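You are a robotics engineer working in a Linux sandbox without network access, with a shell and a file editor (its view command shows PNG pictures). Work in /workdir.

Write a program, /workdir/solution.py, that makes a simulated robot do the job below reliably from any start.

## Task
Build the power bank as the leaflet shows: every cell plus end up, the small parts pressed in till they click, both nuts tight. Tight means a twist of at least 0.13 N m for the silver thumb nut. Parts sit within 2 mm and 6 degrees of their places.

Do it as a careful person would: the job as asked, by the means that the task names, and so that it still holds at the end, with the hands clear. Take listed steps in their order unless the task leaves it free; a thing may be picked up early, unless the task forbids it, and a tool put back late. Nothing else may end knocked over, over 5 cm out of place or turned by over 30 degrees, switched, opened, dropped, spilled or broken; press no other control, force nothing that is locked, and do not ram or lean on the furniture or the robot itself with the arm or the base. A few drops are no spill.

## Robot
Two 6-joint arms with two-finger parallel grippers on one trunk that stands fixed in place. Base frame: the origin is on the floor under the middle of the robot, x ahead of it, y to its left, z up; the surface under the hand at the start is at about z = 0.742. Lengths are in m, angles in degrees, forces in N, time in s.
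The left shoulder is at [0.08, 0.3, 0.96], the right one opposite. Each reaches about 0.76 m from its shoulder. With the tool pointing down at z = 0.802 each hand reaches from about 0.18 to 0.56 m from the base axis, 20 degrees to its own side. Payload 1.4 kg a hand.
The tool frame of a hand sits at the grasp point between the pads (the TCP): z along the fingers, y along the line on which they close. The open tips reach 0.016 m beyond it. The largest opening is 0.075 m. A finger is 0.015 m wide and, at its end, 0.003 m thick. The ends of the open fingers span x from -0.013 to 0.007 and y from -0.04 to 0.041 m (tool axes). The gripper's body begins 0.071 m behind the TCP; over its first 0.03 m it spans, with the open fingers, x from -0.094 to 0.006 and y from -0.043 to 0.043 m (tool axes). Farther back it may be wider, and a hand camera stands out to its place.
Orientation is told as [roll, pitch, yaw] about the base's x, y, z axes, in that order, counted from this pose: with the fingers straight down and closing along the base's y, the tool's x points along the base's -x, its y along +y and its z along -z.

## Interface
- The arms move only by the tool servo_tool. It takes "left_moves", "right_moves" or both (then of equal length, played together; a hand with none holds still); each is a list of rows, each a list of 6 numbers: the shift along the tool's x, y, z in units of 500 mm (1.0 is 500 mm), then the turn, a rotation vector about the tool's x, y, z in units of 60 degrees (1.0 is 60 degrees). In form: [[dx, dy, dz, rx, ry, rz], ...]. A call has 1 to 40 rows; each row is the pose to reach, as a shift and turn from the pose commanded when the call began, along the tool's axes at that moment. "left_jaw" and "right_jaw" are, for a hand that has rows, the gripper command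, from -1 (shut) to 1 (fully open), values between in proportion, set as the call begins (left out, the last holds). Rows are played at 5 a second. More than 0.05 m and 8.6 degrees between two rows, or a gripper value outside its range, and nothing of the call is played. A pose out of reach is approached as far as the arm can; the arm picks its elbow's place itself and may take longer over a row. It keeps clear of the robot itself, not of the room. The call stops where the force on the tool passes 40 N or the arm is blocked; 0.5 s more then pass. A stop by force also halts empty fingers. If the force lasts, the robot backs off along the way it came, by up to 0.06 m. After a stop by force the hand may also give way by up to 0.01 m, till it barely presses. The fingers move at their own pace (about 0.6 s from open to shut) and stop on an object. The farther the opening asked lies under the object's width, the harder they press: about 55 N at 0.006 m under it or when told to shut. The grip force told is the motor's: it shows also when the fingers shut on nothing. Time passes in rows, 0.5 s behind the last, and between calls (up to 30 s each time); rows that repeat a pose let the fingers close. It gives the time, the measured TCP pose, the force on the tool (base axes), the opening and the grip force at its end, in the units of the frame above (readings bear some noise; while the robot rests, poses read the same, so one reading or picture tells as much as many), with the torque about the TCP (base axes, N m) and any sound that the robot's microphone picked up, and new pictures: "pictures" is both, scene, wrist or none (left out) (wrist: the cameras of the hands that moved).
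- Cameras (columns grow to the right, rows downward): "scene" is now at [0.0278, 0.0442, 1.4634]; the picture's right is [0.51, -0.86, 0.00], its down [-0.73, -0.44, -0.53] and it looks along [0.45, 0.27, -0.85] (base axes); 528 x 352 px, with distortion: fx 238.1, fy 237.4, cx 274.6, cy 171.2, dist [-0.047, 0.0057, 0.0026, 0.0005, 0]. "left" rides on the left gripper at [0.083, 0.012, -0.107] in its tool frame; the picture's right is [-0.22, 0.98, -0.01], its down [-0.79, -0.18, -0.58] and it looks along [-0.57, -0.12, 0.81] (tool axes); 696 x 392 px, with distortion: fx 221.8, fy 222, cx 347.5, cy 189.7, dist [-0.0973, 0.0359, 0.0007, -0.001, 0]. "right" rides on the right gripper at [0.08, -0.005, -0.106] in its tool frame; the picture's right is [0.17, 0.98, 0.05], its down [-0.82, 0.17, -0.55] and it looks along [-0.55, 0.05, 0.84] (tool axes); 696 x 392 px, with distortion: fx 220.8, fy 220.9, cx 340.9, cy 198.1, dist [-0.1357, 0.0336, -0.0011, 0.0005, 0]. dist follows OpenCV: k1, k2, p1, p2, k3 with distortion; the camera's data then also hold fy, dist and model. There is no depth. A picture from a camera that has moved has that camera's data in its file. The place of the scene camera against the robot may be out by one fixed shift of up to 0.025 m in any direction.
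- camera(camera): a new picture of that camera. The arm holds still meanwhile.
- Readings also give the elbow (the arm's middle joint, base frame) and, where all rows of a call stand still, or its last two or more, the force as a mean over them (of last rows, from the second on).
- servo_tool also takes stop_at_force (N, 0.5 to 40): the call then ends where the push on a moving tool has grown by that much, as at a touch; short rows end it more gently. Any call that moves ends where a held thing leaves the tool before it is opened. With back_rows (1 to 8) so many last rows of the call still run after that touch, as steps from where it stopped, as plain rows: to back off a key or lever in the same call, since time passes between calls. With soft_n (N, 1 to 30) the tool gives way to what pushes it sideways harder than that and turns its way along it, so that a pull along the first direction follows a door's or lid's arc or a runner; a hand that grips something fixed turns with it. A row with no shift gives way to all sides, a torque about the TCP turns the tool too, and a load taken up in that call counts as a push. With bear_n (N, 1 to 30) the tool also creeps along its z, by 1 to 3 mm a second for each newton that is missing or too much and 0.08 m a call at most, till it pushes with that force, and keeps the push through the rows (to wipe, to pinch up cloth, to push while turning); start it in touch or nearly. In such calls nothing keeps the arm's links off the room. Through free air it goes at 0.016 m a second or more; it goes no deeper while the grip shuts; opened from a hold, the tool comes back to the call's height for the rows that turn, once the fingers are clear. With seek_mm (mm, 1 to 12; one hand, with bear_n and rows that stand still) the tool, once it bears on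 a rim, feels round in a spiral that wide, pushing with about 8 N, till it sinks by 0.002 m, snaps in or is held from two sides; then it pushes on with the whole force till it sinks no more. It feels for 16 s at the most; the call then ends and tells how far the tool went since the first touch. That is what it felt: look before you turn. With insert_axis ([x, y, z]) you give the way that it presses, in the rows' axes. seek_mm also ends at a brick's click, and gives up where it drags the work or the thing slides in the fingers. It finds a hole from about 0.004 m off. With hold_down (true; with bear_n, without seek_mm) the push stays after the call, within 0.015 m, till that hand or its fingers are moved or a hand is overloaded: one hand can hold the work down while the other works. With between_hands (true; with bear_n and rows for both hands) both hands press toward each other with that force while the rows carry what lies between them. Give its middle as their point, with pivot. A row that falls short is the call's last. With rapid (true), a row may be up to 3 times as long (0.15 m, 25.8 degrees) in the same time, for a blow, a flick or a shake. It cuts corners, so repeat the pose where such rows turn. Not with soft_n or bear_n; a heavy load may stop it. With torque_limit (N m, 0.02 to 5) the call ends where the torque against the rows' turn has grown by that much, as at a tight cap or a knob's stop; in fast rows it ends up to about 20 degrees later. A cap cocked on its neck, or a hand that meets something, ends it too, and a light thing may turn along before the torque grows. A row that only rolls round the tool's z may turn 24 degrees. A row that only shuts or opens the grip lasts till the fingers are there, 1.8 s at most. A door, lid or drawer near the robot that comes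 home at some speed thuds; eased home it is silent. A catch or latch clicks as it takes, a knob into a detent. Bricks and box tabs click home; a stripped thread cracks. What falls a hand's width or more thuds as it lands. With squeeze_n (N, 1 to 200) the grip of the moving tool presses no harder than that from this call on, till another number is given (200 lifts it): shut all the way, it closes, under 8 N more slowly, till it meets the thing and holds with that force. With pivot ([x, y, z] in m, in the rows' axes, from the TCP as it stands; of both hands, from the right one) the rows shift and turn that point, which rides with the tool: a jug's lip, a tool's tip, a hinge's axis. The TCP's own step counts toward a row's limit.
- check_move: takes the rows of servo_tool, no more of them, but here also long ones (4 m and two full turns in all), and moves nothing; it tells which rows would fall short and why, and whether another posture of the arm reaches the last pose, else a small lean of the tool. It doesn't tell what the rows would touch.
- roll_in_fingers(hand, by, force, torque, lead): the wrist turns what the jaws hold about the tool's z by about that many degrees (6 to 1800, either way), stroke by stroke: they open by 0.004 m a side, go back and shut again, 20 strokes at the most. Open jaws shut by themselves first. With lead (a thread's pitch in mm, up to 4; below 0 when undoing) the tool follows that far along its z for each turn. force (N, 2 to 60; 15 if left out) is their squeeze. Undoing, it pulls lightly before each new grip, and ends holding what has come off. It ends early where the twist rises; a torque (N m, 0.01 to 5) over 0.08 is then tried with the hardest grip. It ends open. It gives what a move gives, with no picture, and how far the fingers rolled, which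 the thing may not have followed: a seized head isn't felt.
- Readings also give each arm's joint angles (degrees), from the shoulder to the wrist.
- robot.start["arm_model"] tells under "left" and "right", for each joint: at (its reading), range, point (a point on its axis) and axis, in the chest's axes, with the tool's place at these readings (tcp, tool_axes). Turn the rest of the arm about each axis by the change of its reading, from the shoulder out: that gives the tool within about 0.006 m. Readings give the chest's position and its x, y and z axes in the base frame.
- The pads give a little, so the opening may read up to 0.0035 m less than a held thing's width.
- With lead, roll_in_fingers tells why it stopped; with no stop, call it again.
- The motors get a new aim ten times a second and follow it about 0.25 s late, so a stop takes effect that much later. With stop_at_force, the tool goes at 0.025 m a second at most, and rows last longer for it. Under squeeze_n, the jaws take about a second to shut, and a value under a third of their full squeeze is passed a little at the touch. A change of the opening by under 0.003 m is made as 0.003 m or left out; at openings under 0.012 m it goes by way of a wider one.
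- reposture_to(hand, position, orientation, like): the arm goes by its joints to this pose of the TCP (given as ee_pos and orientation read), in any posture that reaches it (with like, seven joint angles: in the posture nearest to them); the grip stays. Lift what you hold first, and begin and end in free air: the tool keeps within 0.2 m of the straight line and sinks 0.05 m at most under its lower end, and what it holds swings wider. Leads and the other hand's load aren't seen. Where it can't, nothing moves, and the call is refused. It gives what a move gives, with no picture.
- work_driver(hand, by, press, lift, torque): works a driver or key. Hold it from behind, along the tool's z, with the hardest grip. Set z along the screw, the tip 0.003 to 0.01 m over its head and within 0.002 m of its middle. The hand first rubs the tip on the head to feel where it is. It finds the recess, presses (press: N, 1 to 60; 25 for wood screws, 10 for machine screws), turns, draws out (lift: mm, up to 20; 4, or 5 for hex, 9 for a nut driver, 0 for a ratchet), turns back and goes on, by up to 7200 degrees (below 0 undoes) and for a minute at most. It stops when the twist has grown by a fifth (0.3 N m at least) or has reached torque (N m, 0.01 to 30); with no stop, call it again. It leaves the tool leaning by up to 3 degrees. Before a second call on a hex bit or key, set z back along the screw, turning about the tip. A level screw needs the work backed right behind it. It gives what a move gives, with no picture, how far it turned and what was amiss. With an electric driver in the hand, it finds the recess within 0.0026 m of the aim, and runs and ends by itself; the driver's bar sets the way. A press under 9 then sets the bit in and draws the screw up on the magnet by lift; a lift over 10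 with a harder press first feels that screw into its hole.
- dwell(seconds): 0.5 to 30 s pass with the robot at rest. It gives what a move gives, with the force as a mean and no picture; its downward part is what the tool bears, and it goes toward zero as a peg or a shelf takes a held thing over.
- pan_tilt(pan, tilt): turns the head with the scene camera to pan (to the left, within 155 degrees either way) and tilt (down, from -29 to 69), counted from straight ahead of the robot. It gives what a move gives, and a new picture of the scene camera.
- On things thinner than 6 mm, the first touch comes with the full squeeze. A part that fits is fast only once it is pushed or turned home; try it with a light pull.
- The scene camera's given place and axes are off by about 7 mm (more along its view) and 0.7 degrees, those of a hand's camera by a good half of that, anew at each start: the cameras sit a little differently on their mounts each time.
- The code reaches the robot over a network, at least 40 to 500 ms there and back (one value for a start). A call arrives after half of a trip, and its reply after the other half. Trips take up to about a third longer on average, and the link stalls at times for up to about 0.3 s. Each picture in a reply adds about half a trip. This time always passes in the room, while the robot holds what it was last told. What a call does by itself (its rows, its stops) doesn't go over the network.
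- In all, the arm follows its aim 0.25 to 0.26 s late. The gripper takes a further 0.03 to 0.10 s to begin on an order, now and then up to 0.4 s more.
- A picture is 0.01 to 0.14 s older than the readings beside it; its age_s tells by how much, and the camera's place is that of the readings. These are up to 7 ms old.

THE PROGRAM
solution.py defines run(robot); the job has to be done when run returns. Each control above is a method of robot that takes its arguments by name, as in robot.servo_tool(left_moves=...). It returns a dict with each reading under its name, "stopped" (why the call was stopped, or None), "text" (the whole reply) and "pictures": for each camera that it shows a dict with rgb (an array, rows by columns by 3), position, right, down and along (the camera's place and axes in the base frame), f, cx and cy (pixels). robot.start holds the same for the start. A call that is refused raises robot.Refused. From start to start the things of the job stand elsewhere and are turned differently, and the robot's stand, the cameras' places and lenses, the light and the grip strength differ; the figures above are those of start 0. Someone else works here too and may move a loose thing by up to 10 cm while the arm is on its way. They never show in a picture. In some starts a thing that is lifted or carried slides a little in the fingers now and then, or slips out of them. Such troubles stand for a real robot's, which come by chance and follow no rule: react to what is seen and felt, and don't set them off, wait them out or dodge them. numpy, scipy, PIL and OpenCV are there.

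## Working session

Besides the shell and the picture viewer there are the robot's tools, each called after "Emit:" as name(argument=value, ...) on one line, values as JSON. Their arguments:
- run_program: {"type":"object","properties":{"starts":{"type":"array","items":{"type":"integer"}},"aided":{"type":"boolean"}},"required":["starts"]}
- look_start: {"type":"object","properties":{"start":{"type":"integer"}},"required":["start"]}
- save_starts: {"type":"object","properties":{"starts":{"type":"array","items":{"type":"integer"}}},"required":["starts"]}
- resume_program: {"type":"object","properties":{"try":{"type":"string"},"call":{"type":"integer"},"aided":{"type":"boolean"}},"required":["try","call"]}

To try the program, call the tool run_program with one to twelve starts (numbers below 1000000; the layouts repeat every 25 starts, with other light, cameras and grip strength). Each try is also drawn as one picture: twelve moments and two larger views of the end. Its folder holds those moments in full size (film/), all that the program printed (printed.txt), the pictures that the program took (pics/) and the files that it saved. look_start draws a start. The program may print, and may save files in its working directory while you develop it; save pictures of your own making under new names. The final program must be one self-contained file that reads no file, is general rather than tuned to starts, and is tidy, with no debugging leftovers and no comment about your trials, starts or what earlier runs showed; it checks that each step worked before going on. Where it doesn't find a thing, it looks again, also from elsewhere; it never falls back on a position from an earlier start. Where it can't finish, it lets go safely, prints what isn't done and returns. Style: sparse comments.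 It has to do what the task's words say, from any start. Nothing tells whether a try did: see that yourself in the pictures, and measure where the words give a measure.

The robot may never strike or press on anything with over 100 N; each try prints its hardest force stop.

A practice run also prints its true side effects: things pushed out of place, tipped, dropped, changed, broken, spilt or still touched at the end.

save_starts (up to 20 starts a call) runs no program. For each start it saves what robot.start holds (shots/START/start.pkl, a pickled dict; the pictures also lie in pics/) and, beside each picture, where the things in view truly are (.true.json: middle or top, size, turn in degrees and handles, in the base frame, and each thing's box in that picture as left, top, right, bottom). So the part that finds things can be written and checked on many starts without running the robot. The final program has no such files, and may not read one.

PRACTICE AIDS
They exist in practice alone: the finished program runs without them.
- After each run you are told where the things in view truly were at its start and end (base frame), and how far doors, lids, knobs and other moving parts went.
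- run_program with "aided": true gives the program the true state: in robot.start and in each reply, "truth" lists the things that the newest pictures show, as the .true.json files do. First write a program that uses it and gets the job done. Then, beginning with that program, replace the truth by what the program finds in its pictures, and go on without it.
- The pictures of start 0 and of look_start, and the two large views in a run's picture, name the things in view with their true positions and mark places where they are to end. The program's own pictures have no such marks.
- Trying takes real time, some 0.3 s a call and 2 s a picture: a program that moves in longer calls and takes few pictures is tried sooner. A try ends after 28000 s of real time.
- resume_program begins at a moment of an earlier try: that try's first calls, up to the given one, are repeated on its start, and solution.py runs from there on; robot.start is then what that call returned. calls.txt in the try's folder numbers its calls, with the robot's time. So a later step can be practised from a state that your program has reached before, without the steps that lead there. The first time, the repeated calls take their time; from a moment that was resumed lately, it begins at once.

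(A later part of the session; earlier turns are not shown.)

```bash
cd /workdir && cat src/70_job.py
```

```text
# ---------------------------------------------------------------- the job

# A part, what it goes on and where, the height and play of each mouth on its way in, and where it is let go (mm).
Step = collections.namedtuple("Step", "name base at z mouths release")
STEPS = [
    *(Step("pink cell", "holder", at, 4, [(66, 2.2), (18, 0.8)], 11) for at in POCKETS[:4]),
    *(Step("green cell", "holder", at, 4, [(66, 2.2), (18, 0.8)], 11) for at in POCKETS[4:]),
    Step("contact plate", "holder", (0, 0), 69.8, [(30, 1.2)], 1),
    Step("charge board", "contact plate", (0, 0), 4.8, [(1.2, 0.5)], 1),
    Step("lamp chip", "charge board", LAMP_AT, 3, [(1.6, 0.5)], 1),
    Step("port block", "charge board", PORT_AT, 3, [(1.6, 0.5)], 1),
    Step("sleeve", "holder", (0, 0), 16.2, [(84, 3), (58, 2), (6, 0.5)], 0.5),
    Step("top plate", "holder", (0, 0), 86.2, [(13, 0.5)], 1),
    *(Step("nut", "top plate", at, 6, [(7.5, 0.4)], 4) for at in STUDS),
    Step("button", "top plate", BUTTON_AT, 0, [(6, 0.3)], 1),
    Step("dome", "top plate", LAMP_AT, 0, [(6, 0.4)], 1),
]
SNAPS = "charge board", "lamp chip", "port block", "button", "dome"


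class Seat:
    def __init__(self, step, scene):
        self.name, self.base, self.clicked, self.pressed = step.name, scene.named(step.base)[0], False, False
        scale = self.base.shape.scale
        self.T, self.mouths, self.release = shift(*scale * np.array([*step.at, step.z])), scale * np.array(step.mouths), scale * step.release
        self.hover = self.mouths[0, 0] + 8 * MM

    def at(self, height=0.0):
        return self.base.T @ shift(z=height) @ self.T

    def nearest(self, thing):
        """The one of the seat's equal poses that is turned most like the thing."""
        return min(alike(thing.shape, self.at()), key=lambda T: norm(offset(T, thing.T)[3:]))

    def miss(self, thing):
        """How far the thing lies beside and over its seat, and how far it is turned."""
        d = offset(self.nearest(thing), thing.T)
        return norm(d[:2]), d[2], norm(d[3:5 if thing.shape.round else 6])

    def holds(self, thing):
        beside, over, turned = self.miss(thing)
        return beside < 2 * MM and turned < 5 * DEG and -3 * MM < over < self.mouths[-1, 0] + 2 * MM


class Builder(Handler):
    """Follows the leaflet, and looks after each step at what has come of it."""

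    def take_stock(self):
        ahead = 0.52 * unit(np.multiply(self.robot.start["pictures"]["scene"]["along"], [1, 1, 0]))
        for arm in self.arms:
            arm.rest = arm.beside(ahead)
            arm.play([arm.aim_for(arm.rest)], gap=0.02)
        centre = self.work_centre(ahead)
        for aside in 0, 0.12, -0.12:
            with contextlib.suppress(Trouble):
                scene = Scene(self.survey(centre + [0, aside, 0], Arm.picture))
                mosaic = Mosaic(scene.views, *scene.AREA)
                scene.find_holder(mosaic)
                self.scene = scene
                break
        else:
            raise Trouble("the cell holder is not to be seen")
        found = scene.find_parts(mosaic) + scene.find_parts(mosaic, any_lie=True)
        scene.map_table(mosaic)
        scene.boards.append(fence(scene.holder))
        for arm in self.arms:
            arm.rest = arm.beside(scene.holder.middle, 52)
        self.suspect([thing for thing in found if thing.shape.name in PARTS
                      and (thing.shape.name == "nut" or not thing.upright or thing.rating < (0.4 if thing.radius < 0.025 else 0.3)
                           or "cell" in thing.shape.name and polarity(thing, scene.views, scene.things) < 0.3)])
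        scene.views = []

    def views_of(self, points, count, skip=(), eyes=(), **options):
        views = []
        for k in range(count):
            nearest = sorted(self.arms, key=lambda arm: norm(arm.base - points.mean(0)) + 0.15 * (arm.view in views[k - 1:]))
            arm = next((arm for arm in nearest if self.watch(arm, points, [*eyes, *(view.eye for view in views)], skip=skip, **options)), None)
            views += [self.look(arm)] if arm else []
        return views

    def review(self, thing):
        """Looks closely at a thing from several sides, to see that it is there and how it lies."""
        views = self.views_of(thing.corners + 2 * MM * UP, 3, [thing], slopes=(35, 65))
        self.unsure = [other for other in self.unsure if other is not thing]
        if views:
            found = self.scene.identify(self.scene.refine(thing, views), views)
            thing.T, thing.rating = found.T, found.rating
            trace("review", thing, thing.middle / MM, round(thing.T[2, 2]), round(thing.rating, 2))
            least = max((0.27 - 0.007 * self.setbacks) * thing.shape.plainness, (0.31 - 0.012 * self.setbacks) * (thing.shape.plainness < 1))
            if thing.rating * self.scene.nearness(thing) < least or not self.scene.is_real(thing):
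                self.scene.mistaken.append(thing)
                self.lose(thing, "was not what it seemed")
            thing.dubious &= thing.rating < 0.38
            thing.reviewed = thing.rating > (0.37 - 0.03 * self.setbacks) * thing.shape.plainness and self.setbacks > 0
        if "cell" in thing.shape.name:
            self.find_plus_end(thing, views)

    def find_plus_end(self, cell, views):
        length, across = 65 * cell.shape.scale, [cell.middle + np.cross(cell.T[:3, 2], UP)] * 2
        for z in length + 2 * MM, -2 * MM:
            if abs(polarity(cell, views, self.scene.things)) < 0.5 and abs(cell.T[2, 2]) < 0.9:
                views = views + self.views_of(apply(cell.T, 5 * MM * compass(6) + z * UP), 1, eyes=across, slopes=(25, 45))
        trace("polarity", round(polarity(cell, views, self.scene.things), 2))
        if polarity(cell, views, self.scene.things) < -0.3 * cell.upright:
            cell.T = cell.T @ pose(rot(0, np.pi), length * UP)

    def seek(self):
        """Looks for the missing parts, in turn about the places where they were last seen and all over the table."""
        scene = self.scene
        if self.leads:
            self.lost.append(self.leads.pop(0))
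            spot = np.array([*self.lost[-1][1][:2], scene.level + 0.02])
            views = self.views_of(spot + np.r_[0.11 * compass(10), 0.05 * compass(6)], 4, slopes=(55, 80), near=0.22)
            area = spot[:2] - 0.2, spot[:2] + 0.2
        else:
            for arm in sorted(self.arms, key=lambda arm: -arm.tool[2, 3]):
                self.park(arm)
            views, area = self.survey(scene.holder.middle + RANDOM.uniform(-0.1, 0.1, 3), self.look), scene.AREA
            self.setbacks, self.leads = self.setbacks + 1, list(dict(self.lost).items())
        if views:
            mosaic = Mosaic(views, *area)
            self.unsure += [thing for thing in scene.loose() if scene.seems_gone(thing, views)]
            self.suspect(scene.find_parts(mosaic, least=0.4) + scene.find_parts(mosaic, True, 0.25 - 0.012 * self.setbacks))
            scene.note_clutter(scene.clutter.data)

    def suspect(self, things):
        self.unsure += things
        for thing in things:
            thing.dubious = True

    def fetch(self, seat):
        """Picks up a part for the seat, or else does what is needed to get at one."""
        task, things, holder = (seat.at(), seat.release, seat.hover), self.scene.loose(seat.name), self.scene.holder
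        things = [t for t in things if (abs(apply(inv(holder.T), t.middle)) < holder.shape.bounds()[1] + 0.015).all()] or things
        plans = [self.choose_grasp(thing, *task) if thing.upright else Plan(np.inf, thing, None, None, None) for thing in things]
        for plan in sorted(plans, key=lambda plan: plan.cost):
            thing = plan.thing
            trace("plan", thing, thing.middle / MM, plan.arm and plan.arm.side, round(plan.cost, 1), plan.arm and round(np.arccos(-plan.grasp.T[2, 2]) / DEG))
            if plan.cost > 9:
                stopover = self.choose_stopover(thing, task) if thing.upright else self.choose_turn(thing)
                if stopover.cost < plan.cost + 3:
                    return self.shunt(stopover)
            if plan.arm:
                seat.T = inv(seat.base.T) @ plan.goal
                return self.pick(plan)
        self.setbacks += 1
        return self.make_way(thing)

    def make_way(self, thing):
        """Shifts a thing that no hand can pinch, or a loose part that keeps the hands from it."""
        (cost, *coaxing), plan, things = self.choose_coax(thing), None, self.scene.things
        for other in sorted(set(self.scene.loose()) - {thing}, key=lambda other: other.shape.distance(other.T, thing.middle))[:3]:
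            things.remove(other)
            freed = self.choose_coax(thing, min(self.choose_grasp(thing, thing.T, MM, MM).cost / 2, cost - 4))[0] + 4.1
            things.append(other)
            if freed < cost:
                way = self.choose_stopover(other, avoid=thing) if other.upright else self.choose_turn(other)
                cost, plan = (freed, way) if way.arm else (cost, plan)
        trace("make way", round(cost, 1))
        if plan:
            return self.shunt(plan)
        if cost == np.inf:
            self.unsure.append(thing)
            raise Trouble(f"no hand can take the {thing}")
        return self.coax(thing, *coaxing)

    def shunt(self, plan):
        trace("shunt", plan.thing, plan.arm.side, round(plan.cost, 1), plan.goal[:3, 3] / MM, round(plan.goal[2, 2], 2))
        turned = not plan.thing.upright
        self.pick(plan)
        self.set_down(plan.arm, plan.goal)
        if turned:
            self.unsure.append(plan.thing)

    def sight(self, arm, seat, anew=False):
        """Finds the held part and its seat, with the other hand's camera brought to where it sees both."""
        held, eyes = arm.held, [self.look(a).eye for a in (arm, arm.partner)[:1 + anew]]
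        edges = held.shape.balls()[::len(held.shape.balls()) // 24, :3]
        points = np.r_[apply(held.T, edges), apply(seat.at(seat.mouths[-1, 0]), edges[::2])]
        self.watch(arm.partner, points, eyes, (15, 40) if seat.base.shape.name == "top plate" else (25, 60), skip=[held])
        self.gauge(arm, seat.base)

    def drive(self, arm, seat, mouth, depth):
        """Takes a part that has entered the mouth on to the depth, and tells whether it got there."""
        thing = arm.held
        if seat.miss(thing)[1] > depth + 0.5 * MM:
            self.slide(arm, seat, depth - MM)
        if depth > seat.release:
            return seat.miss(thing)[1] < (mouth + depth) / 2
        if seat.name in SNAPS and not thing.shape.round and not arm.clicked:
            self.push(arm, thing.middle, gap=0, squeeze_n=50)
        elif seat.miss(thing)[1] > depth + 1.5 * MM and not arm.clicked:
            self.push(arm, thing.middle, (5, 10), gap=0, squeeze_n=50)
        seat.clicked = seat.name in SNAPS and arm.clicked
        if seat.clicked:
            return True
        self.sight(arm, seat, anew=mouth < 2.5 * MM)
        beside, over, turned = seat.miss(thing)
        trace("   driven", round(beside / MM, 1), round(over / MM, 1), round(turned / DEG, 1))
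        if mouth < 2.5 * MM:
            return beside + turned * thing.radius < 1.5 * MM and over < mouth + MM
        return beside < 3.5 * MM and over < max(depth + 3.5 * MM, mouth - 8 * MM)

    def pass_mouth(self, arm, seat, mouth, play, depth):
        """Tries again and again, with the other hand's camera at new places, and tells whether the part went in."""
        for attempt in range(8):
            self.sight(arm, seat, anew=attempt in (2, 4, 6))
            if not self.can_hold(arm, seat.at(seat.release), -2.5 * MM):
                break
            within = seat.miss(arm.held)[1] < mouth - 3 * MM
            if (within or self.enter(arm, seat, mouth, play, attempt)) and self.drive(arm, seat, mouth, depth):
                return True
            self.slide(arm, seat, max(mouth, seat.miss(arm.held)[1]) + 5 * MM)
        return False

    def insert(self, arm, seat):
        """Takes the held part into its seat, and tells whether it went in."""
        self.look(arm)
        if not self.can_hold(arm, seat.at(seat.release), -2.5 * MM):
            return False
        beside, _, turned = seat.miss(arm.held)
        if beside > 4 * MM or turned > 5 * DEG:
            self.travel(arm, arm.joints(seat.at(seat.hover) @ inv(arm.grip)))
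        arm.heard, self.focus = "", seat.base
        depths = [*seat.mouths[1:, 0] + 6 * MM, seat.release]
        return all(self.pass_mouth(arm, seat, *mouth, depth) for mouth, depth in zip(seat.mouths, depths))

    def inspect(self, thing, seat):
        """Finds the part in or on its seat, with both cameras, and from other sides if that leaves doubt."""
        views, before, start = [self.look(arm) for arm in self.arms], seat.base.T, thing.T
        fit([seat.base.doubt(0.7, 0.1, 0.01, 0.7)], views, self.scene.things)
        self.scene.move_stack(seat.base, before)
        others = [other for other in self.scene.things if other is not thing]
        for more in 0, 2:
            views, trials = views + self.views_of(thing.corners + 2 * MM * UP, more, [thing]), []
            for T, doubt, trust in (seat.nearest(thing), (0.7, 1.5, 1, 1), 1), (start, (0.7, 1.5, 1, 1), 0.95), (start, (2, 2, 8, 3), 0.8):
                trials.append(Thing(thing.shape, T).doubt(*doubt))
                trials[-1].rating = search(trials[-1], views, others, colour_weight=0.6) * trust
            best = max(trials, key=merit)
            fit([best], views, others, (2, 1.5))
            thing.T, thing.rating = best.T, best.rating
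            trace("  inspect", thing, offset(seat.nearest(thing), thing.T) / np.repeat([MM, DEG], 3), [round(100 * t.rating) for t in trials], round(thing.rating, 2), 0)
            if thing.rating > 0.35 or seat.clicked:
                return
        if thing.rating < 0.24:
            self.lose(thing, "is not to be seen in its place")

    def finish(self, thing, seat):
        """Drives a part that lies in its seat home, and tells whether it is fast there."""
        over, self.focus = seat.miss(thing)[1], seat.base
        if seat.name == "nut":
            if self.screw(thing, seat, np.clip(over, 0, 5 * MM)):
                return True
            self.setbacks += 3
            self.inspect(thing, seat)
        elif seat.clicked if seat.name in SNAPS else over < 1.5 * MM:
            return True
        elif (seat.name in SNAPS or thing.shape.round) and not seat.pressed:
            seat.pressed = True
            seat.clicked = self.press(thing, UP * (3 * MM if seat.name == "charge board" else thing.shape.bounds()[1, 2]))
            self.inspect(thing, seat)
        else:
            self.setbacks += 1
            self.fetch(seat)
        return False

    def advance(self, seat):
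        """Does the next thing that the step needs, and returns the part once it is home."""
        arm, self.focus = next((arm for arm in self.arms if arm.held), None), None
        seated = next(filter(seat.holds, self.scene.loose(seat.name)), None)
        self.unsure = [thing for thing in self.unsure if thing in self.scene.loose()]
        self.leads = [lead for lead in self.leads if lead[0] in self.scene.missing() or self.unsure]
        if self.in_the_way:
            idle, self.in_the_way = self.in_the_way, None
            self.park(idle)
        elif arm:
            thing, seat.pressed = arm.held, False
            if thing.shape.name == seat.name and self.insert(arm, seat):
                self.look(arm)
                self.let_go(arm)
                self.inspect(thing, seat)
                return seat.clicked and thing
            self.setbacks += 1
            self.set_aside(arm)
        elif self.unsure:
            self.review(self.unsure[0])
        elif self.leads or not self.scene.loose(seat.name):
            self.seek()
        elif seated:
            return self.finish(seated, seat) and seated
        else:
            self.fetch(seat)
        return None

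    def carry_out(self, step):
        seat, self.setbacks, reason = Seat(step, self.scene), 0, f"the {step.name} does not go home"
        for _ in range(60):
            try:
                thing = self.advance(seat)
            except (Trouble, ValueError, self.robot.Refused) as trouble:
                trace("TROUBLE", trouble, __import__("traceback").format_exc() if isinstance(trouble, ValueError) else "")
                thing, reason, self.setbacks = None, str(trouble), self.setbacks + 1
            if thing:
                thing.T = seat.nearest(thing)
                self.scene.stack.append(thing)
                return
            if self.setbacks > 12:
                break
        raise Trouble(reason)

    def withdraw(self):
        for arm in sorted(self.arms, key=lambda arm: not arm.held) * 2 if self.scene else []:
            with contextlib.suppress(Trouble, self.robot.Refused):
                if arm.held:
                    self.set_aside(arm)
                if norm(arm.q - arm.rest) > 10 * DEG:
                    self.park(arm)


def run(robot):
    builder, steps = Builder(robot), list(STEPS)
    try:
        builder.take_stock()
        while steps:
            builder.carry_out(steps[0])
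            steps.pop(0)
        print("The power bank is built.")
    except Exception as trouble:
        print(f"Stopped: {trouble}. Not done: {', '.join(step.name for step in steps)}.")
    finally:
        builder.withdraw()
```

```bash
cd /workdir && cat src/60_grasp.py | sed -n 1,330p
```

```text
# ---------------------------------------------------------------- choosing grasps

# Place (x, y), direction and width of each pinch, the heights of the fingertips and of the part there, and a cost.
PINCHES = {
    **dict.fromkeys(("pink cell", "green cell"), [(0, 0, 0, 18, z, z + 10, (55 - z) / 25) for z in (55, 42, 28, 3)]),
    "contact plate": [(x, 0, 0, 44, z, 4, abs(x) / 25 + (z == 0)) for x in (0, -20, 20, -38, 38, -46, 46) for z in (-2.5, 0)],
    "charge board": [(x, 0, 0, 36, 0.3, 2.6, abs(x) / 25) for x in (0, -16, 16)],
    "lamp chip": [(0, 0, turn, 18, 2, 5, 0) for turn in (0, 90)],
    "port block": [(0, 0, 0, 30, 6, 15, 0), (0, 0, 90, 16, 6, 15, 0)],
    "sleeve": [(x, 0, 0, 54, 52, 70, abs(x) / 25) for x in (0, -20, 20, -40, 40, -50, 50)],
    "top plate": [(x, 0, 0, 54, 0.5, 6, abs(x) / 25) for x in (0, -20, 20, -40, 40, -50, 50)],
    "nut": [(0, 0, 0, 20, 4.5, 13, 0)],
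    "button": [(0, 0, 0, 12.3, 8.5, 14, 0)],
    "dome": [(0, 0, 0, 25.8, 8, 13.2, 0)],
}
SYMMETRY = {"lamp chip": 4, "port block": 2, "sleeve": 2}
PAD = MM * np.array([(x, 0, z) for x in np.arange(-9, 6.6, 0.5) for z in np.arange(-5, 14.1, 0.5) if z + abs(x) < 20])
Grasp = collections.namedtuple("Grasp", "T approach width opening cost")
Plan = collections.namedtuple("Plan", "cost thing arm grasp goal")


def grasps(thing):
    """The poses of a hand that pinches the thing as it lies, in the thing's frame."""
    return grasps_from(thing.shape, (0, 0, 1) if thing.upright else tuple(thing.T[2, :3].round(2)))


@functools.lru_cache(4)
def grasps_from(shape, up):
    found, scale, upright = [], shape.scale, up == (0, 0, 1)
    tall = shape.box[1, 2]
    for x, y, turn, width, tip, top, cost in PINCHES[shape.name] + [(0, 0, None, tall + 0.5, 0, tall, 3)]:
        axes = np.array([UP, -UP]) if turn is None else rot(2, np.arange(turn, 360, 15 if shape.round else 180) * DEG)[:, :, 1]
        axes = axes[abs(axes @ up) < 0.14 + 0.1 * (not shape.round)]
        if not len(axes) or upright and top < tall - 6:
            continue
        ahead = unit(np.cross(axes, up))
        frames = pose(np.stack([ahead, axes, np.cross(ahead, axes)], -1), scale * np.array([x, y, (tip + top) / 2]))
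        depth = (top - tip) / 2 if upright else np.clip(-((shape.edges[:, :3] - frames[0, :3, 3] / scale) @ up).min() - 1.5, 1, 4.5)
        twistable = upright and shape.box[1, :2].max() > max(14, 0.6 * width)
        for lean, twist in itertools.product(range(-45, 71, 5), (0, 12, -12, 24, -24, 35, -35) if twistable else (0,)):
            pad = PAD @ tool_axes(0, lean * DEG).T
            z = -depth * scale - pad[:, 2].min()
            touching = pad[(pad[:, 2] + z > -(tip + top) / 2 * scale) & (pad[:, 2] + z < depth * scale)]
            T = pose(tool_axes(0, lean * DEG), (-touching[:, 0].mean(), 0, z))
            opening = width * scale / np.cos(twist * DEG) + 16 * MM * abs(np.tan(twist * DEG)) + 14 * MM
            found += [Grasp(*poses, width * scale, min(opening, 0.075), cost + (lean / 50) ** 2 + abs(twist) / 8)
                      for poses in frames[:, None] @ spin(2, [0, twist * DEG]) @ T if opening < 0.084]
    return found


def alike(shape, T):
    """All poses in which the shape looks the same."""
    count = 24 if shape.round else SYMMETRY.get(shape.name, 1)
    return (T[..., None, :, :] @ spin(2, np.arange(count) * 2 * np.pi / count)).reshape(-1, 4, 4)


def levelled(shape, R):
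    """The nearest way for the shape to lie flat."""
    ways = np.r_[[unit(R[2] * [1, 1, 0])] if shape.round else compass(4), [UP, -UP]]
    return Rotation.align_vectors(UP, R @ ways[np.argmax(ways @ R[2])])[0].as_matrix() @ R


def placings(shape, places, lie):
    return places[:, None] @ spin(2, np.arange(24) * 15 * DEG) @ resting(shape, lie, 0)


def ends(shape):
    return shape.bounds() * [not shape.round, 0, 0]


def aside(shape, T, goal):
    return (apply(T, ends(shape)) - apply(goal, ends(shape)))[:, :2].ravel()


class Handler(Rig):
    """Picks parts up and steers them to their places."""

    STRADDLE, PITCH, TIGHT = 0.034, 0.75 * MM, 0.185
    setbacks = 0

    def strain(self, arm, tools, lift, thing, slant=0.25):
        """A cost that grows as the tool poses, also when lifted, near the arm's limits; endless where the hand has no room."""
        outer = np.r_[apply(arm.calibration.mount, corners((-0.023, -0.023, -0.03), (0.023, 0.023, 0))),
                      corners(*PALM[1]), [(-0.044, 0, -0.2), (0.02, 0, -0.12)]]
        costs = np.full(tools.shape[:-2], np.inf)
        fine = (abs(tools[..., 2, 1]) < slant) & ((tools[..., 2, :3] @ outer.T).min(-1) + tools[..., 2, 3] > self.scene.level)
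        room = np.minimum(*(arm.room(arm.joints(shift(z=z) @ tools[fine])) for z in (0, lift)))
        fine[fine] = room > 0
        costs[fine] = np.where(self.scene.inside(apply(tools[fine], outer), thing).any(-1), np.inf,
                               3 * np.exp(-room[room > 0] / (7 * DEG)) + 0.6 * abs(tools[fine][:, 2, 1]) / slant ** 2)
        return costs

    def choose_grasp(self, thing, goal, release, hover):
        """The cheapest plan to take the thing to the goal, over which the hand works between two heights."""
        shape, rooms, options = thing.shape, {}, []
        candidates, goals = grasps(thing), alike(shape, goal)
        poses, approaches = np.reshape([grasp[:2] for grasp in candidates], (-1, 2, 4, 4)).swapaxes(0, 1)

        def crowding(arm, T, gap):
            key = arm, round(gap, 3), T.round(3).tobytes()
            if key not in rooms:
                rooms[key] = self.clearance(arm, arm.joints(T), arm.hand(gap, (None, None)), [thing])
            return 1.5 * np.exp(-rooms[key] / (4 * MM)) if rooms[key] > -MM else np.inf

        for arm in self.arms:
            picking = self.strain(arm, thing.T @ approaches, (20 if "cell" in shape.name else 5) * MM, thing)
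            picking += [grasp.cost for grasp in candidates] + RANDOM.uniform(0, min(self.setbacks, 3), len(poses))
            costs = picking + 1.5 * self.strain(arm, shift(z=release) @ goals[:, None] @ poses, hover - release, thing)
            options += [Plan(costs[i, k], thing, arm, candidates[k], goals[i]) for i, k in np.argwhere(costs < 16)]
        best = Plan(np.inf, thing, None, None, None)
        for cost, _, arm, grasp, T in sorted(options, key=lambda plan: plan.cost):
            if cost > best.cost:
                break
            cost += crowding(arm, thing.T @ grasp.approach, grasp.opening)
            if cost < best.cost:
                cost += crowding(arm, shift(z=release) @ T @ grasp.T, grasp.width + 0.005)
                turned = moved(shift(z=3 * MM) @ thing.T @ grasp.approach @ inv(grasp.T), shape.balls())
                if cost < best.cost and (np.allclose(grasp.T, grasp.approach) or self.scene.clearance(turned, [thing]) > 0):
                    best = Plan(cost, thing, arm, grasp, T)
        return best

    def ease(self, thing, spots, candidates, costs):
        """For each spot, the least cost of holding the thing there in one of the grasps, whose other costs are given by arm."""
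        total = np.full(spots.shape[:-2], np.inf)
        for arm in self.arms:
            level = [self.strain(arm, spots[::-(len(spots) // 5 + 1)] @ grasp.T, 0, thing).min() if cost < 16 else np.inf
                     for grasp, cost in zip(candidates, costs[arm])]
            for k in np.argsort(costs[arm] + level)[:min(12, np.isfinite(level).sum())]:
                total = np.minimum(total, costs[arm][k] + self.strain(arm, spots @ candidates[k].T, 5 * MM, thing))
        return total

    def choose_stopover(self, thing, task=None, lie=np.eye(3), avoid=None):
        """A plan that sets the thing down where a new grasp can go on with the task; its cost covers both."""
        shape, start, candidates, places = thing.shape, thing.T, grasps(thing), self.scene.free_spots(thing)
        spots, rests = (placings(shape, places, R) for R in (lie, levelled(shape, lie)))
        best = Plan(np.inf, thing, None, None, None)
        if not candidates or not len(spots):
            return best
        _, approaches, _, _, own = (np.array(column) for column in zip(*candidates))
        remoteness = sum(norm(spots[..., :2, 3] - arm.base[:2]) for arm in self.arms)
        costs = self.ease(thing, spots, candidates, {arm: own + self.strain(arm, start @ approaches, 5 * MM, thing) for arm in self.arms})
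        costs += 3 * remoteness + RANDOM.uniform(0, 0.5, costs.shape)
        if avoid:
            costs[norm(spots[..., :3, 3] - avoid.middle) < 0.15] = np.inf
        if task:
            (goal, release, hover), rested = task, Thing(shape, rests[0, 0])
            turns = len(alike(shape, start)) if rested.upright else 1
            candidates = grasps(rested)[::24 if turns == 24 else 1]
            poses, _, _, _, own = (np.array(column) for column in zip(*candidates))
            tools = shift(z=release) @ alike(shape, goal)[:, None] @ poses
            going = self.ease(thing, rests, candidates, {arm: own + self.strain(arm, tools, hover - release, thing).min(0) for arm in self.arms})
            costs += np.min([np.roll(going, k, 1) for k in range(0, 24, 24 // turns)], axis=0, initial=30)
        for tried in range(25):
            k = np.unravel_index(costs.argmin(), costs.shape)
            if costs[k] == np.inf or (tried > 5 and (best.cost < 30 or best.arm is None)):
                break
            costs += 3 * np.exp(-norm(spots[..., :3, 3] - spots[k][:3, 3]) / 0.05 - norm(spots[..., :3, 0] - spots[k][:3, 0]) * (not shape.round))
            plan = self.choose_grasp(thing, spots[k], MM, 8 * MM)
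            thing.T = rests[k]
            onward = min(self.choose_grasp(thing, *task).cost, 30 + 20 * remoteness[k]) if task and plan.arm else 3 * remoteness[k]
            thing.T = start
            best = min(best, plan._replace(cost=plan.cost + onward), key=lambda plan: plan.cost)
        return best

    def choose_turn(self, thing):
        """A plan that sets the thing down nearer to upright, or else as it lies at a better place for that."""
        def lies(tilt):
            return [rot(axis, sign * tilt * DEG) for axis in (0, 1) for sign in (1, -1)][:1 if shape.round or not tilt else 4]

        def task(tilt):
            few = places[[abs(norm((places[:, :3, 3] - arm.base)[:, :2]) - reach).argmin() for arm in self.arms for reach in (0.22, 0.42)]]
            return np.array([placings(shape, few, lie)[:, ::2] for lie in lies(tilt)]), MM, 8 * MM

        shape, places = thing.shape, self.scene.free_spots(thing)
        tilts, onward = (0,) if "cell" in shape.name else (0, 10, 18), None
        if thing.T[2, 2] < -0.5:
            tilts, onward = ((90, 100), task(10)) if len(shape.lies) > 2 else ((60, 70, 80), None)
        for tilt in tilts:
            plan = min((self.choose_stopover(thing, onward, lie) for lie in lies(tilt)), key=lambda plan: plan.cost)
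            if plan.arm:
                return plan
        return self.choose_stopover(thing, task(tilts[-1]), levelled(shape, thing.T[:3, :3]))

    def remoteness(self, point):
        return min(norm((point - arm.base)[:2]) for arm in self.arms)

    def settle(self, arm, goal, miss, tries=6):
        """Steers the joints to the goal till the miss, in shares of what is allowed, is small enough."""
        aim, T = arm.aim_for(goal), arm.tool_at(goal)
        way = arm.trail(arm.line(T))
        self.make_room(arm, [goal])
        for k in range(tries):
            self.follow(arm, way + arm.shiver(aim))
            self.look(arm)
            arm.bias += 0.15 * np.clip(aim - arm.reading - arm.bias, -0.3 * DEG, 0.3 * DEG)
            trace("   miss", (arm.tool - T)[:3, 3] / MM, round(miss(), 1), round(arm.view.support))
            if miss() < 1 + 0.2 * k:
                break
            aim, way = aim + arm.towards(T) / min(1.2 + 0.4 * k, 2), []

    def confirm(self, arm, thing, near=False):
        """Makes sure that the thing still lies where it was seen; from near, the hand's shadow leaves less to judge by."""
        views, before = [self.look(arm)], thing.T
        others = [other for other in self.scene.things if other is not thing]
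        fit([thing.doubt(1.5 if near else 3, 0.5, 0.5, 3)], views, others)
        rating = likeness(thing, views, others)(thing.T[None], 0)[0]
        placed = arm.view.support > 40
        searches = 0 if near or thing.reviewed and placed else 1 if thing.reviewed else 2
        for flat, turn, gain, least in [(5, 6, 1.15, 0.15), (15, 15, 1.4, 0.3)][:searches]:
            if rating < 0.4:
                rival = Thing(thing.shape, before).doubt(flat, 0.5, 0.5, turn)
                better = search(rival, views, others, 400)
                if better > max(gain * rating, least):
                    fit([rival.doubt(2, 0.5, 0.5, 3)], views, others)
                    thing.T, rating = rival.T, better
        trace("  seen", (thing.T - before)[:3, 3] / MM, round(rating, 2), round(thing.agreement, 2), round(arm.view.support))
        if rating < 0.15 * thing.shape.plainness and not near and not thing.reviewed:
            self.lose(thing, "is no longer where it was")
        if norm(thing.T[:3, 3] - before[:3, 3]) > (4 if near or placed else 7) * MM:
            self.unsure.append(thing)
            raise Trouble(f"the {thing} has moved")
        thing.reviewed = False

    def pick(self, plan):
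        _, thing, arm, grasp, _ = plan
        above = self.rise(arm, arm.joints(thing.T @ grasp.approach), arm.hand(grasp.opening), [thing])
        self.travel(arm, above[min(3, len(above) - 1)], grasp.opening)
        self.focus = thing
        self.confirm(arm, thing)
        T = thing.T @ grasp.approach
        allowed = MM * np.array([1.5, 1.5, 1.5 if T[2, 3] > self.scene.level + 0.05 and thing.radius > 0.03 else 0.6])
        self.steer(arm, thing, T, allowed)
        self.confirm(arm, thing, near=True)
        self.focus = None
        for rows, squeeze in (9, 6), (3, 30):
            arm.play([arm.aim] * rows, gap=0, squeeze_n=squeeze)
        trace("  gap", arm.gap / MM, round(grasp.width / MM, 1))
        if not -4 * MM < arm.gap - grasp.width < 2 * MM:
            self.follow(arm, [arm.aim] * 4, gap=max(grasp.opening, arm.gap + 8 * MM))
            self.back_off(arm, thing)
            self.lose(thing, "was not caught well")
        # The shutting fingers centre the part and turn it into line.
        grip = inv(self.look(arm).tool) @ thing.T
        pinch = grip @ grasp.T
        grip = shift(y=-pinch[1, 3]) @ about(pinch[:3, 3], cv2.Rodrigues(np.cross(pinch[:3, 1], [0, 1, 0]))[0]) @ grip
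        arm.held, arm.grip, arm.sure_grip, arm.width = thing, grip, grip, arm.gap
        self.gauge(arm, slips=[(0.5, 0.5)])
        arm.sure_grip = arm.grip

    def gauge(self, arm, base=None, slips=((1.5, 2), (4, 8))):
        """Finds the held part, and with both cameras the base that it goes on, in new pictures."""
        views, held, things, trials = [self.look(a) for a in (arm, arm.partner)[:2 if base else 1]], arm.held, self.scene.things, []
        if base:
            before = base.T
            fit([base.doubt(0.7, 0.1, 0.01, 0.7)], views, things, loose_views=True)
            self.scene.move_stack(base, before)
        for slide, swing in slips:
            lever = adjoint(inv(arm.grip)) * np.r_[MM * np.array([slide, 0.6, slide]), DEG * np.array([0.7, swing, 0.7])]
            held.T, held.cov = arm.view.tool @ arm.sure_grip, lever @ lever.T
            rating = search(held, views, things, colour_weight=0.6)
            trials.append((0.89 * rating - 0.03 if trials else rating, held.T, held.cov, bool(trials)))
            if rating > 0.6:
                break
        held.rating, held.T, held.cov, slid = max(trials, key=lambda trial: trial[0])
        fit([held], views, things, (2, 1.5))
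        trace("   gauge", offset(arm.sure_grip, inv(arm.view.tool) @ held.T) / np.repeat([MM, DEG], 3), [round(100 * t[0]) for t in trials], round(held.agreement, 2), base and (offset(before, base.T)[[0, 1, 5]] / [MM, MM, DEG], round(float(base.agreement), 2), [len(outline(v, held, things)[0]) for v in views], round(norm(views[1].eye - held.middle), 2)))
        arm.locate()
        arm.grip = inv(arm.tool) @ held.T
        if slid and held.rating > 0.3 or base and likeness(held, views[1:], things, 0.6)(held.T[None], 0)[0] > 0.35:
            arm.sure_grip = arm.grip

    def trim(self, arm, miss, tolerance):
        """Steers by the wrist alone, which moves finest, till the miss is within the tolerance."""
        for k in range(5):
            now, step = miss(arm.q), arm.wrist_step(miss)
            trace("    trim", now[:4] / MM, round(arm.view.support))
            if abs(now).max() < tolerance * (1 + 0.15 * k) or abs(miss(arm.q + step) - now).max() < tolerance / 2:
                break
            self.follow(arm, arm.shiver(arm.aim + np.clip(step * (0.7 if k else 0.95), -1.5 * DEG, 1.5 * DEG), WRIST_ONLY))
            self.look(arm)

    def descend(self, arm, T, height=7 * MM, tolerance=1.2 * MM):
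        """Takes aim from above, and lets the shoulder alone sink till the tool is at the pose or rests on something."""
        def landing():
            return arm.swung(arm.q, (T - arm.tool)[2, 3])

        self.settle(arm, arm.swung(arm.joints(T), height), lambda: norm((arm.tool_at(landing()) - T)[:2, 3]) / tolerance)
        touch, lead = arm.aim + landing() - arm.q, 0.35 * DEG
        while lead < 1.4 * DEG and (arm.tool - T)[2, 3] > 0.6 * MM:
            self.follow(arm, np.linspace(arm.aim, touch + lead * SHOULDER_ONLY, 3 if lead > 0.4 * DEG else 7))
            lead += np.clip((landing() - arm.q)[1], 0.1 * DEG, 0.3 * DEG)

    def steer(self, arm, thing, T, allowed):
        """Brings the open hand to a pose about the thing, within what is allowed along the base's axes."""
        def miss():
            return (abs(arm.tool - T)[:3, 3] / allowed).max()

        self.settle(arm, arm.joints(T), miss, 3)
        if miss() > 1.5:
            self.descend(arm, T)
            trace("   sunk", (arm.tool - T)[:3, 3] / MM)
        if abs(arm.tool - T)[:3, 3].max() > (5 + 0.5 * self.setbacks) * MM:
            self.back_off(arm, thing)
            self.unsure += self.scene.neighbours(thing)
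            raise Trouble(f"the hand does not get to the {thing}")

    def line_up(self, arm, goal, tolerance, hover=3.5 * MM):
        """Brings the held part to where the shoulder alone can lower it into the pose; returns the aim for that."""
        held = arm.held

        def landing(q):
            return arm.swung(q, (goal - arm.tool_at(q) @ arm.grip)[2, 3])

        def miss(q):
            return aside(held.shape, arm.tool_at(landing(q)) @ arm.grip, goal)

        self.settle(arm, arm.swung(arm.joints(goal @ inv(arm.grip)), hover),
                    lambda: max(abs(miss(arm.q)).max(), abs(held.T[2, 3] - goal[2, 3] - hover)) / (2.5 * MM))
        self.trim(arm, miss, tolerance)
        return arm.aim + landing(arm.q) - arm.q

    def lower(self, arm, touch, height):
        """Lowers the shoulder past the aim for a touch, against its friction, till the tool has sunk by the height."""
        down, level = arm.swung(arm.q, -MM) - arm.q, arm.tool[2, 3] - height
        for lead in DEG * np.array([0.9, 1.25, 1.6]):
            self.follow(arm, np.linspace(arm.aim, touch + 4 * down + lead * SHOULDER_ONLY, 7))
            if arm.tool[2, 3] < level + 0.7 * MM:
                break
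```

```bash
cd /workdir && cat src/60_grasp.py | sed -n 331,800p
```

```text
    def enter(self, arm, seat, entry, play, attempt):
        """Lines the held part up over its seat, whose mouth is at the height entry, and tells whether it went in."""
        def inside(least=2 * MM):
            self.look(arm)
            depth = goal[2, 3] - apply(held.T, ends(held.shape))[:, 2].max()
            trace("   depth", offset(seat.at(entry), held.T) / np.repeat([MM, DEG], 3), arm.force, knack)
            beside = abs(aside(held.shape, held.T, goal)).max()
            if shallow:
                return arm.clicked or depth > -1.5 * MM and beside < (3.5 if knack == "hook" else 2) * MM
            return depth > least and beside < play + (3 if peg else 1.5) * MM

        held, goal, nut = arm.held, seat.at(entry), seat.name == "nut"
        peg, shallow = held.shape.round and held.radius < 0.025, entry < 2.5 * MM
        knack = "hook" if (shallow or peg) and not nut and attempt % 3 != 1 else "seek" if peg else "stir"
        if knack == "hook" and self.hook(arm, seat.at(0.4 * entry) if shallow else goal):
            return inside()
        touch = self.line_up(arm, goal, max(0.6 * play, 0.5 * MM))
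        self.lower(arm, touch, (held.T - goal)[2, 3])
        if not shallow and inside():
            return True
        sinking = np.arange(-2, 9 if attempt or peg else 4.5, 0.16)[:, None] * (arm.swung(arm.q, -MM) - arm.q)
        self.follow(arm, arm.stir(touch, 2.2 + 0.08 * attempt, len(sinking)) + sinking)
        if peg and not inside() and not arm.play([arm.aim] * 3, bear_n=6, seek_mm=3, insert_axis=(-arm.tool[2, :3]).tolist()):
            arm.let_up(self.robot.dwell(seconds=0.5))
        # A nut sinks so little onto its stud that the cameras may not see it.
        return inside((1.2 - 0.8 * attempt) * MM) if nut else inside()

    def hook(self, arm, goal):
        """Slides the tilted part along till its lowest point catches in the seat, and rights it; tells whether there was room."""
        def tool(back, tilt):
            turn = about(apply(goal, corner), cv2.Rodrigues(np.cross(UP, way) * tilt * slope)[0])
            return shift(*-3.5 * MM * back * way) @ turn @ goal @ inv(arm.grip)

        shape, k = arm.held.shape, np.arange(49)
        half = shape.bounds()[1] * [1, 1, 0]
        if shape.round:
            slope, ways = 14 * DEG, np.outer([1, -1], unit(np.cross(arm.tool[:3, 1], UP))) @ goal[:3, :3]
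        else:
            slope, ways = min(2.2 * MM / half[:2].min(), 11 * DEG), compass(8)[1::2]
        for way in RANDOM.permutation(ways):
            corner, way = half * (way if shape.round else np.sign(way)), goal[:3, :3] @ way
            tools = np.array([tool(*stage) for stage in zip(np.interp(k, [3, 12], [1, 0]), np.interp(k, [19, 37], [1, 0]))])
            path, start = arm.joints(tools), tools[0] @ arm.grip
            if arm.room(path).min() > 3 * DEG and self.can_hold(arm, shift(z=2.5 * MM) @ start):
                touch = self.line_up(arm, start, 0.7 * MM)
                self.lower(arm, touch, (arm.held.T - start)[2, 3])
                forces = np.outer(np.interp(k, [3, 17, 35, 45], [0, 2.6, 2.6, 0.6]), way) - np.outer(np.interp(k, [30, 42], [2.3, 4.5]), UP)
                aims = [q - path[0] + arm.yielding(q, apply(goal, corner), force) for q, force in zip(path, forces)]
                self.follow(arm, arm.stir(touch, 1.3, 48) + aims[1:])
                return True
        return False

    def slide(self, arm, seat, height):
        """Moves the held part straight up or down, with a trembling wrist."""
        way = arm.trail(arm.line(shift(z=height - seat.miss(arm.held)[1]) @ arm.tool, 1.2 * MM))
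        self.follow(arm, [aim + (-1) ** k * 1.5 * arm.STICTION * WRIST_ONLY for k, aim in enumerate(way)] + way[-1:])
        self.look(arm)

    def can_hold(self, arm, goal, room=0.0):
        q = arm.joints(goal @ inv(arm.grip))
        return arm.room(q) > -2 * DEG and self.clearance(arm, q, arm.hand(load=(None, None))) > room

    def set_aside(self, arm):
        """Sets the held thing down on a free spot nearby, upright if the grip allows it."""
        thing = arm.held
        for lift, lie in itertools.product((0, 8 * MM, 20 * MM), (np.eye(3), (arm.tool @ arm.grip)[:3, :3])):
            spots = placings(thing.shape, self.scene.free_spots(thing), lie).reshape(-1, 4, 4)
            costs = self.strain(arm, shift(z=lift) @ spots @ inv(arm.grip), 0.01, thing)
            costs += 4 * norm(spots[:, :3, 3] - thing.middle) - 200 * spots[:, 2, 3] * (not lift)
            for k in np.argsort(costs)[:min(300, np.isfinite(costs).sum())]:
                if self.can_hold(arm, shift(z=4 * MM + lift) @ spots[k]):
                    self.unsure.append(thing)
                    return self.set_down(arm, spots[k])
        raise Trouble(f"there is no room to set the {thing} down")

    def set_down(self, arm, goal):
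        self.travel(arm, arm.joints(shift(z=8 * MM) @ goal @ inv(arm.grip)))
        self.follow(arm, arm.shiver(arm.aim_for(arm.joints(shift(z=8 * MM) @ goal @ inv(arm.grip)))))
        self.gauge(arm)
        self.follow(arm, arm.trail(arm.line(shift(z=goal[2, 3] - arm.held.T[2, 3] - 2 * MM) @ arm.tool, 1.5 * MM)))
        self.gauge(arm)
        thing = arm.held
        ground = goal[2, 3] - thing.shape.reach(-goal[2, :3])
        thing.T = shift(*thing.middle[:2]) @ spin(2, heading(thing.T @ inv(goal))) @ resting(thing.shape, levelled(thing.shape, goal[:3, :3]), ground)
        self.let_go(arm)

    def let_go(self, arm):
        thing, width = arm.held, arm.gap
        gaps = [min(width + extra, 0.075) for extra in (0.014, 0.01, 0.006)]
        gap = next((g for g in gaps if self.clearance(arm, arm.q, arm.hand(g, (None, None))) > MM), gaps[-1])
        arm.held = None
        self.follow(arm, [arm.aim] * 4, gap=gap)
        self.back_off(arm, thing)

    def back_off(self, arm, thing):
        self.follow(arm, arm.trail(self.rise(arm, arm.q, arm.hand(), [thing])[1:4]))

    def choose_touch(self, thing, spots, force, roll=0, ways=np.zeros((1, 3)), depth=0.4 * MM):
        """The cost, the arm and the tool poses with which the shut fingers, reaching below the spots by the depth, push them along the ways."""
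        grid = np.array(list(itertools.product(range(0, 360, 10), range(-20, 71, 5), range(-roll, roll + 1, 22))))
        grid = grid + bool(roll) * RANDOM.uniform(-1, 1, grid.shape) * [5, 2.5, 11]
        R = tool_axes(grid[:, 0] * DEG, grid[:, 1] * DEG) @ rot(2, grid[:, 2] * DEG)
        tips = np.concatenate([np.linspace(hull[:4], hull[4:], 6) for hull in hand_hulls(0)[[3, 4, 9, 10]]]).reshape(-1, 3) @ np.swapaxes(R, 1, 2)
        level = tips[..., 2:].min(1, keepdims=True) + depth
        weights = np.swapaxes(np.exp(tips @ ways.T / MM) * (tips[..., 2:] < level), 1, 2)
        tools = pose(R[:, None], spots - weights @ tips / weights.sum(2, keepdims=True) * [1, 1, 0] - level * UP)
        costs = np.array([self.strain(arm, tools, 0.01, thing, 1).max(1) + 2 * norm(arm.tool[:3, 3] - spots[0]) for arm in self.arms])
        costs += (grid[:, 1] / 35) ** 2 + abs(grid[:, 2]) / 200
        for i, k in list(zip(*np.unravel_index(np.argsort(costs, None), costs.shape)))[:min(500, np.isfinite(costs).sum())]:
            arm = self.arms[i]
            if all(arm.room(q + arm.yielding(q, spot, -force * UP)) > 0
                   and self.clearance(arm, arm.swung(q, -3 * MM * bool(roll)), arm.hand(0), [thing]) > (1.5 - min(self.setbacks, 3)) * MM
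                   for q, spot in zip(arm.joints(tools[k]), spots)):
                return costs[i, k], arm, tools[k]
        return np.inf, None, None

    def touch_down(self, arm, T, height=7 * MM, tolerance=1.2 * MM):
        self.travel(arm, arm.swung(arm.joints(T), height + 5 * MM), 0)
        self.look(arm)
        self.descend(arm, T, height, tolerance)

    def press(self, thing, top):
        """Pushes the thing down with shut fingers, and tells whether it clicked."""
        spot = apply(thing.T, top)
        _, arm, tools = self.choose_touch(thing, spot[None], 35)
        if arm is None:
            raise Trouble(f"no hand can press the {thing}")
        self.touch_down(arm, tools[0])
        clicked = self.push(arm, spot)
        self.back_off(arm, thing)
        return clicked

    def pulls(self, thing):
        """Ways to draw a small thing along under a fingertip: a cost, its poses, and the touch."""
        top = (*thing.middle[:2], thing.T[2, 3] + thing.shape.reach(thing.T[2, :3]))
        for way, length in itertools.product(compass(16), np.arange(0.02, 0.13, 0.01)):
            moves = pose(p=np.linspace(0, length, 6)[:, None] * way)
            last = self.remoteness(thing.middle + length * way)
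            if last < max(self.remoteness(thing.middle) - 0.015, 0.55):
                bare = sample(self.scene.bare, (thing.middle[:2] + moves[:, :2, 3] - self.scene.AREA[0]) / Mosaic.PITCH) > 0.012
                cost = 40 * length * (3 - 2 * bare.mean()) + 100 * max(last - 0.65, 0) + 8 * (last > 0.668)
                start = np.interp(self.remoteness(thing.middle), (0.725, 0.742), (-5 * MM, 5 * MM))
                yield cost, moves @ thing.T, dict(spots=top + np.linspace(start, length + 3 * MM, 6)[:, None] * way)

    def swings(self, thing):
        """Ways to turn a long thing by a push at one end, likewise."""
        (x, y, tall), lift = thing.shape.bounds()[1], thing.T[2, 3] - self.scene.level
        for angle, end in itertools.product(DEG * np.array([25, -25, 40, -40, 55, -55, 70, -70]), (1, -1)):
            pivot, side = apply(thing.T, (-end * x * (0.15 if lift > 7 * MM else 0.7), 0, 0)), end * np.sign(angle)
            poses = np.array([about(pivot, R) @ thing.T for R in rot(2, np.linspace(0, angle, 5))])
            spots = apply(np.r_[[thing.T @ shift(y=-side * 9 * MM)], poses], [(end * (x - 10 * MM), -side * y, tall - 2 * MM)])[:, 0]
            ways = side * poses[[0, *range(5)], :3, 1]
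            outward = self.remoteness(spots[2]) > self.remoteness(spots[1])
            if outward and tall > 0.02:
                spots[:, 2] = self.scene.level + 0.03
            depth = spots[0, 2] - self.scene.level - 5 * MM
            yield 3 * abs(angle) + 7 * outward, poses, dict(spots=spots, ways=ways, depth=np.clip(depth, MM, 0.025 if outward else 0.012))

    def choose_coax(self, thing, bound=np.inf):
        """The cheapest way under the bound to shift the thing with a fingertip: its cost, the arm, its tool poses and where the thing ends."""
        small = thing.shape.round or thing.radius < 0.025
        start, skip, options, best = thing.T, [thing, *self.scene.risers[:0 if small else None]], [], (bound, None, None, None)
        for cost, poses, touch in sorted(self.pulls(thing) if small else self.swings(thing), key=lambda way: way[0]):
            rooms = [self.scene.clearance(moved(T, thing.shape.balls()), skip, False) for T in (start, *poses)]
            if min(rooms) > min(rooms[0] - MM, 2 * MM) and len(options) < 40 and cost + 3 < bound:
                thing.T, cost = poses[-1], cost + RANDOM.uniform(0, min(0.4 * self.setbacks ** 2, 3))
                options.append((cost + min(self.choose_grasp(thing, thing.T, MM, MM).cost, 30) / 2, thing.T, touch))
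                thing.T = start
        for cost, end, touch in sorted(options, key=lambda option: option[0]):
            if cost + 3 < best[0]:
                touching, arm, tools = self.choose_touch(thing, force=4, roll=110, **touch)
                best = min(best, (cost + touching, arm, tools, end), key=lambda option: option[0])
        return best

    def coax(self, thing, arm, tools, end):
        """Moves the shut fingers along, resting lightly on the thing or on the ground unless they work high over it."""
        trace("coax", thing, arm.side, offset(thing.T, end) / np.repeat([MM, DEG], 3), arm.joints(tools[0]) / DEG, round(np.arccos(-tools[0, 2, 2]) / DEG), round(self.remoteness(end[:3, 3]), 3))
        small, self.focus = thing.shape.round or thing.radius < 0.025, thing
        self.unsure += [thing, *self.scene.neighbours(thing)]
        self.touch_down(arm, tools[0], 12 * MM if small else 18 * MM, 1.8 * MM)
        way = arm.way(np.concatenate([np.linspace(a, b, 4, endpoint=False) for a, b in zip(tools, tools[1:])] + [tools[-1:]]))
        weight = [arm.yielding(q, thing.middle, -(2.5 if small else 1.2 * (thing.shape.name != "sleeve")) * UP) for q in way]
        self.follow(arm, [arm.aim_for(way[0]) + weight[0]] * 2)
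        self.follow(arm, np.add(arm.trail(way), weight))
        thing.origin, thing.T = thing.middle, end
        self.follow(arm, arm.trail([arm.swung(arm.q, z * MM) for z in (5, 12, 20, 28)]))

    def push(self, arm, spot, forces=(8, 15, 21, 27, 33), **options):
        """Pushes down at the spot, harder and harder, and tells whether something clicked."""
        q, arm.heard, extra = arm.q, "", np.zeros(3)
        for force in forces:
            stopped = arm.play(np.linspace(arm.aim, arm.aim_for(q) + arm.yielding(q, spot, extra - force * UP), 6), **options)
            extra += [0.3, 0.3, 0.7] * np.clip(arm.force - force * UP, -4, 4)
            trace("   press", force, arm.force, arm.heard)
            if arm.clicked or stopped:
                break
        self.follow(arm, np.linspace(arm.aim, arm.aim_for(q) + arm.yielding(q, spot, -2.0 * arm.clicked * UP), 8))
        return arm.clicked

    def choose_stroke(self, nut):
        """The arm, and its grasps on the nut one after another, for the longest clockwise stroke."""
        options = []
        for arm, grasp in itertools.product(self.arms, grasps(nut)[::24]):
            if grasp.T[0, 2] > np.sin(12 * DEG):
                outward = np.arctan2(*apply(inv(nut.T), arm.base)[1::-1]) + np.pi
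                poses = spin(2, outward - np.arange(-112, 113, 7) * DEG) @ grasp.T
                joints = arm.joints(nut.T @ poses)
                free = [arm.room(q) > 3 * DEG and self.clearance(arm, q, arm.hand(self.STRADDLE), [nut]) > 3 * MM for q in joints]
                for good, cost in (free, 9), (free & (joints[:, 2] > 45 * DEG), 0):
                    runs = [list(run) for fine, run in itertools.groupby(range(len(poses)), good.__getitem__) if fine]
                    cost += 3 * grasp.T[0, 2] + RANDOM.uniform(0, 3 * self.setbacks)
                    options += [(len(run) - cost, arm, poses[run]) for run in runs if len(run) > 3]
        if not options:
            raise Trouble("no hand can turn the nut")
        return max(options, key=lambda option: option[0])[1:]

    def straddle(self, arm, nut, grasp):
        T = nut.T @ grasp
        if norm(offset(arm.tool, T) / np.repeat([6 * MM, 20 * DEG], 3)) > 1:
            self.travel(arm, arm.swung(arm.joints(T), 0.018), self.STRADDLE)
            self.look(arm)
        self.steer(arm, nut, T, 1.1 * MM)

    def stroke(self, arm, tools, squeeze):
        """Turns with a grip so light that it slips on a snug nut, and swings back open."""
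        way = arm.way(tools)
        slid_off = arm.play([arm.aim] * 7 + arm.trail(way), gap=0, squeeze_n=squeeze) or arm.gap < 15 * MM
        back = way[:norm(way - arm.q).argmin() + 1][::-1]
        trace("  stroke", round(arm.gap / MM, 1), (arm.tool - tools[-1])[:3, 3] / MM)
        self.follow(arm, [arm.aim] * 4 + arm.trail([*back, back[-1]]), gap=self.STRADDLE)
        return not slid_off

    def twist_home(self, arm, nut, grasp, angle):
        """Turns the nut in small steps with a hard grip, by the angle at most, and returns the twist that it took."""
        def twist(step):
            turned.append(turned[-1] + step)
            self.follow(arm, arm.trail([arm.way(about(nut.middle, rot(2, -turned[-1])) @ start)] * 3))
            return (arm.torque + np.cross(arm.tool[:3, 3] - nut.middle, arm.force))[2]

        def gripped():
            return abs(arm.gap / nut.shape.scale - 18.8) < 3

        def taken():
            return max(np.mean(twists[-3:]) - 0.035, np.mean(twists[-6:]), twists[-1] - 0.2) - friction

        self.straddle(arm, nut, grasp)
        start, turned = arm.tool, [0]
        friction = np.mean([twist(2.5 * DEG) for _ in range(4)][1:])
        twists = [friction] * 6
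        self.follow(arm, [arm.aim] * 7, gap=0, squeeze_n=60)
        while gripped() and turned[-1] < angle and taken() < self.TIGHT:
            twists.append(twist(DEG * (2.5 if len(twists) < 8 or twists[-1] > friction + 0.12 else 5)))
        trace("  twist", round(friction, 2), np.round((np.array(twists[4:]) - friction) * 100), round(arm.gap / MM))
        result = taken() if gripped() else 0.05
        self.follow(arm, [arm.aim_for(arm.q)] * 2)
        self.follow(arm, [arm.aim] * 4, gap=self.STRADDLE)
        return result

    def screw(self, nut, seat, height):
        """Spins the nut down from the given height over its seat, and tells whether it came tight."""
        nut.T, twist = seat.at(), 0.0
        arm, poses = self.choose_stroke(nut)
        self.make_room(arm, arm.joints(nut.T @ poses))
        advance = self.PITCH * 7 * (len(poses) - 1) / 360
        for squeeze in 8, *[12] * 9:
            misses = 0
            for k in range(int(max(height, 0.7 * MM) / advance) + 1 if twist < 0.04 else 0):
                left = max(height - (k + 1) * advance, 0)
                nut.T = seat.at(left)
                if misses or k % 5 == 0:
                    self.straddle(arm, nut, poses[0])
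                misses = 0 if self.stroke(arm, nut.T @ poses, squeeze) else misses + 1
                if misses > (3 if left > 1.5 * MM else 0):
                    break
            first = RANDOM.integers(len(poses) // 2)
            nut.T, height = seat.at(), 0
            twist = self.twist_home(arm, nut, poses[first], 7 * DEG * (len(poses) - 1 - first))
            if twist >= self.TIGHT or misses > 3:
                break
        self.back_off(arm, nut)
        return twist >= self.TIGHT
```

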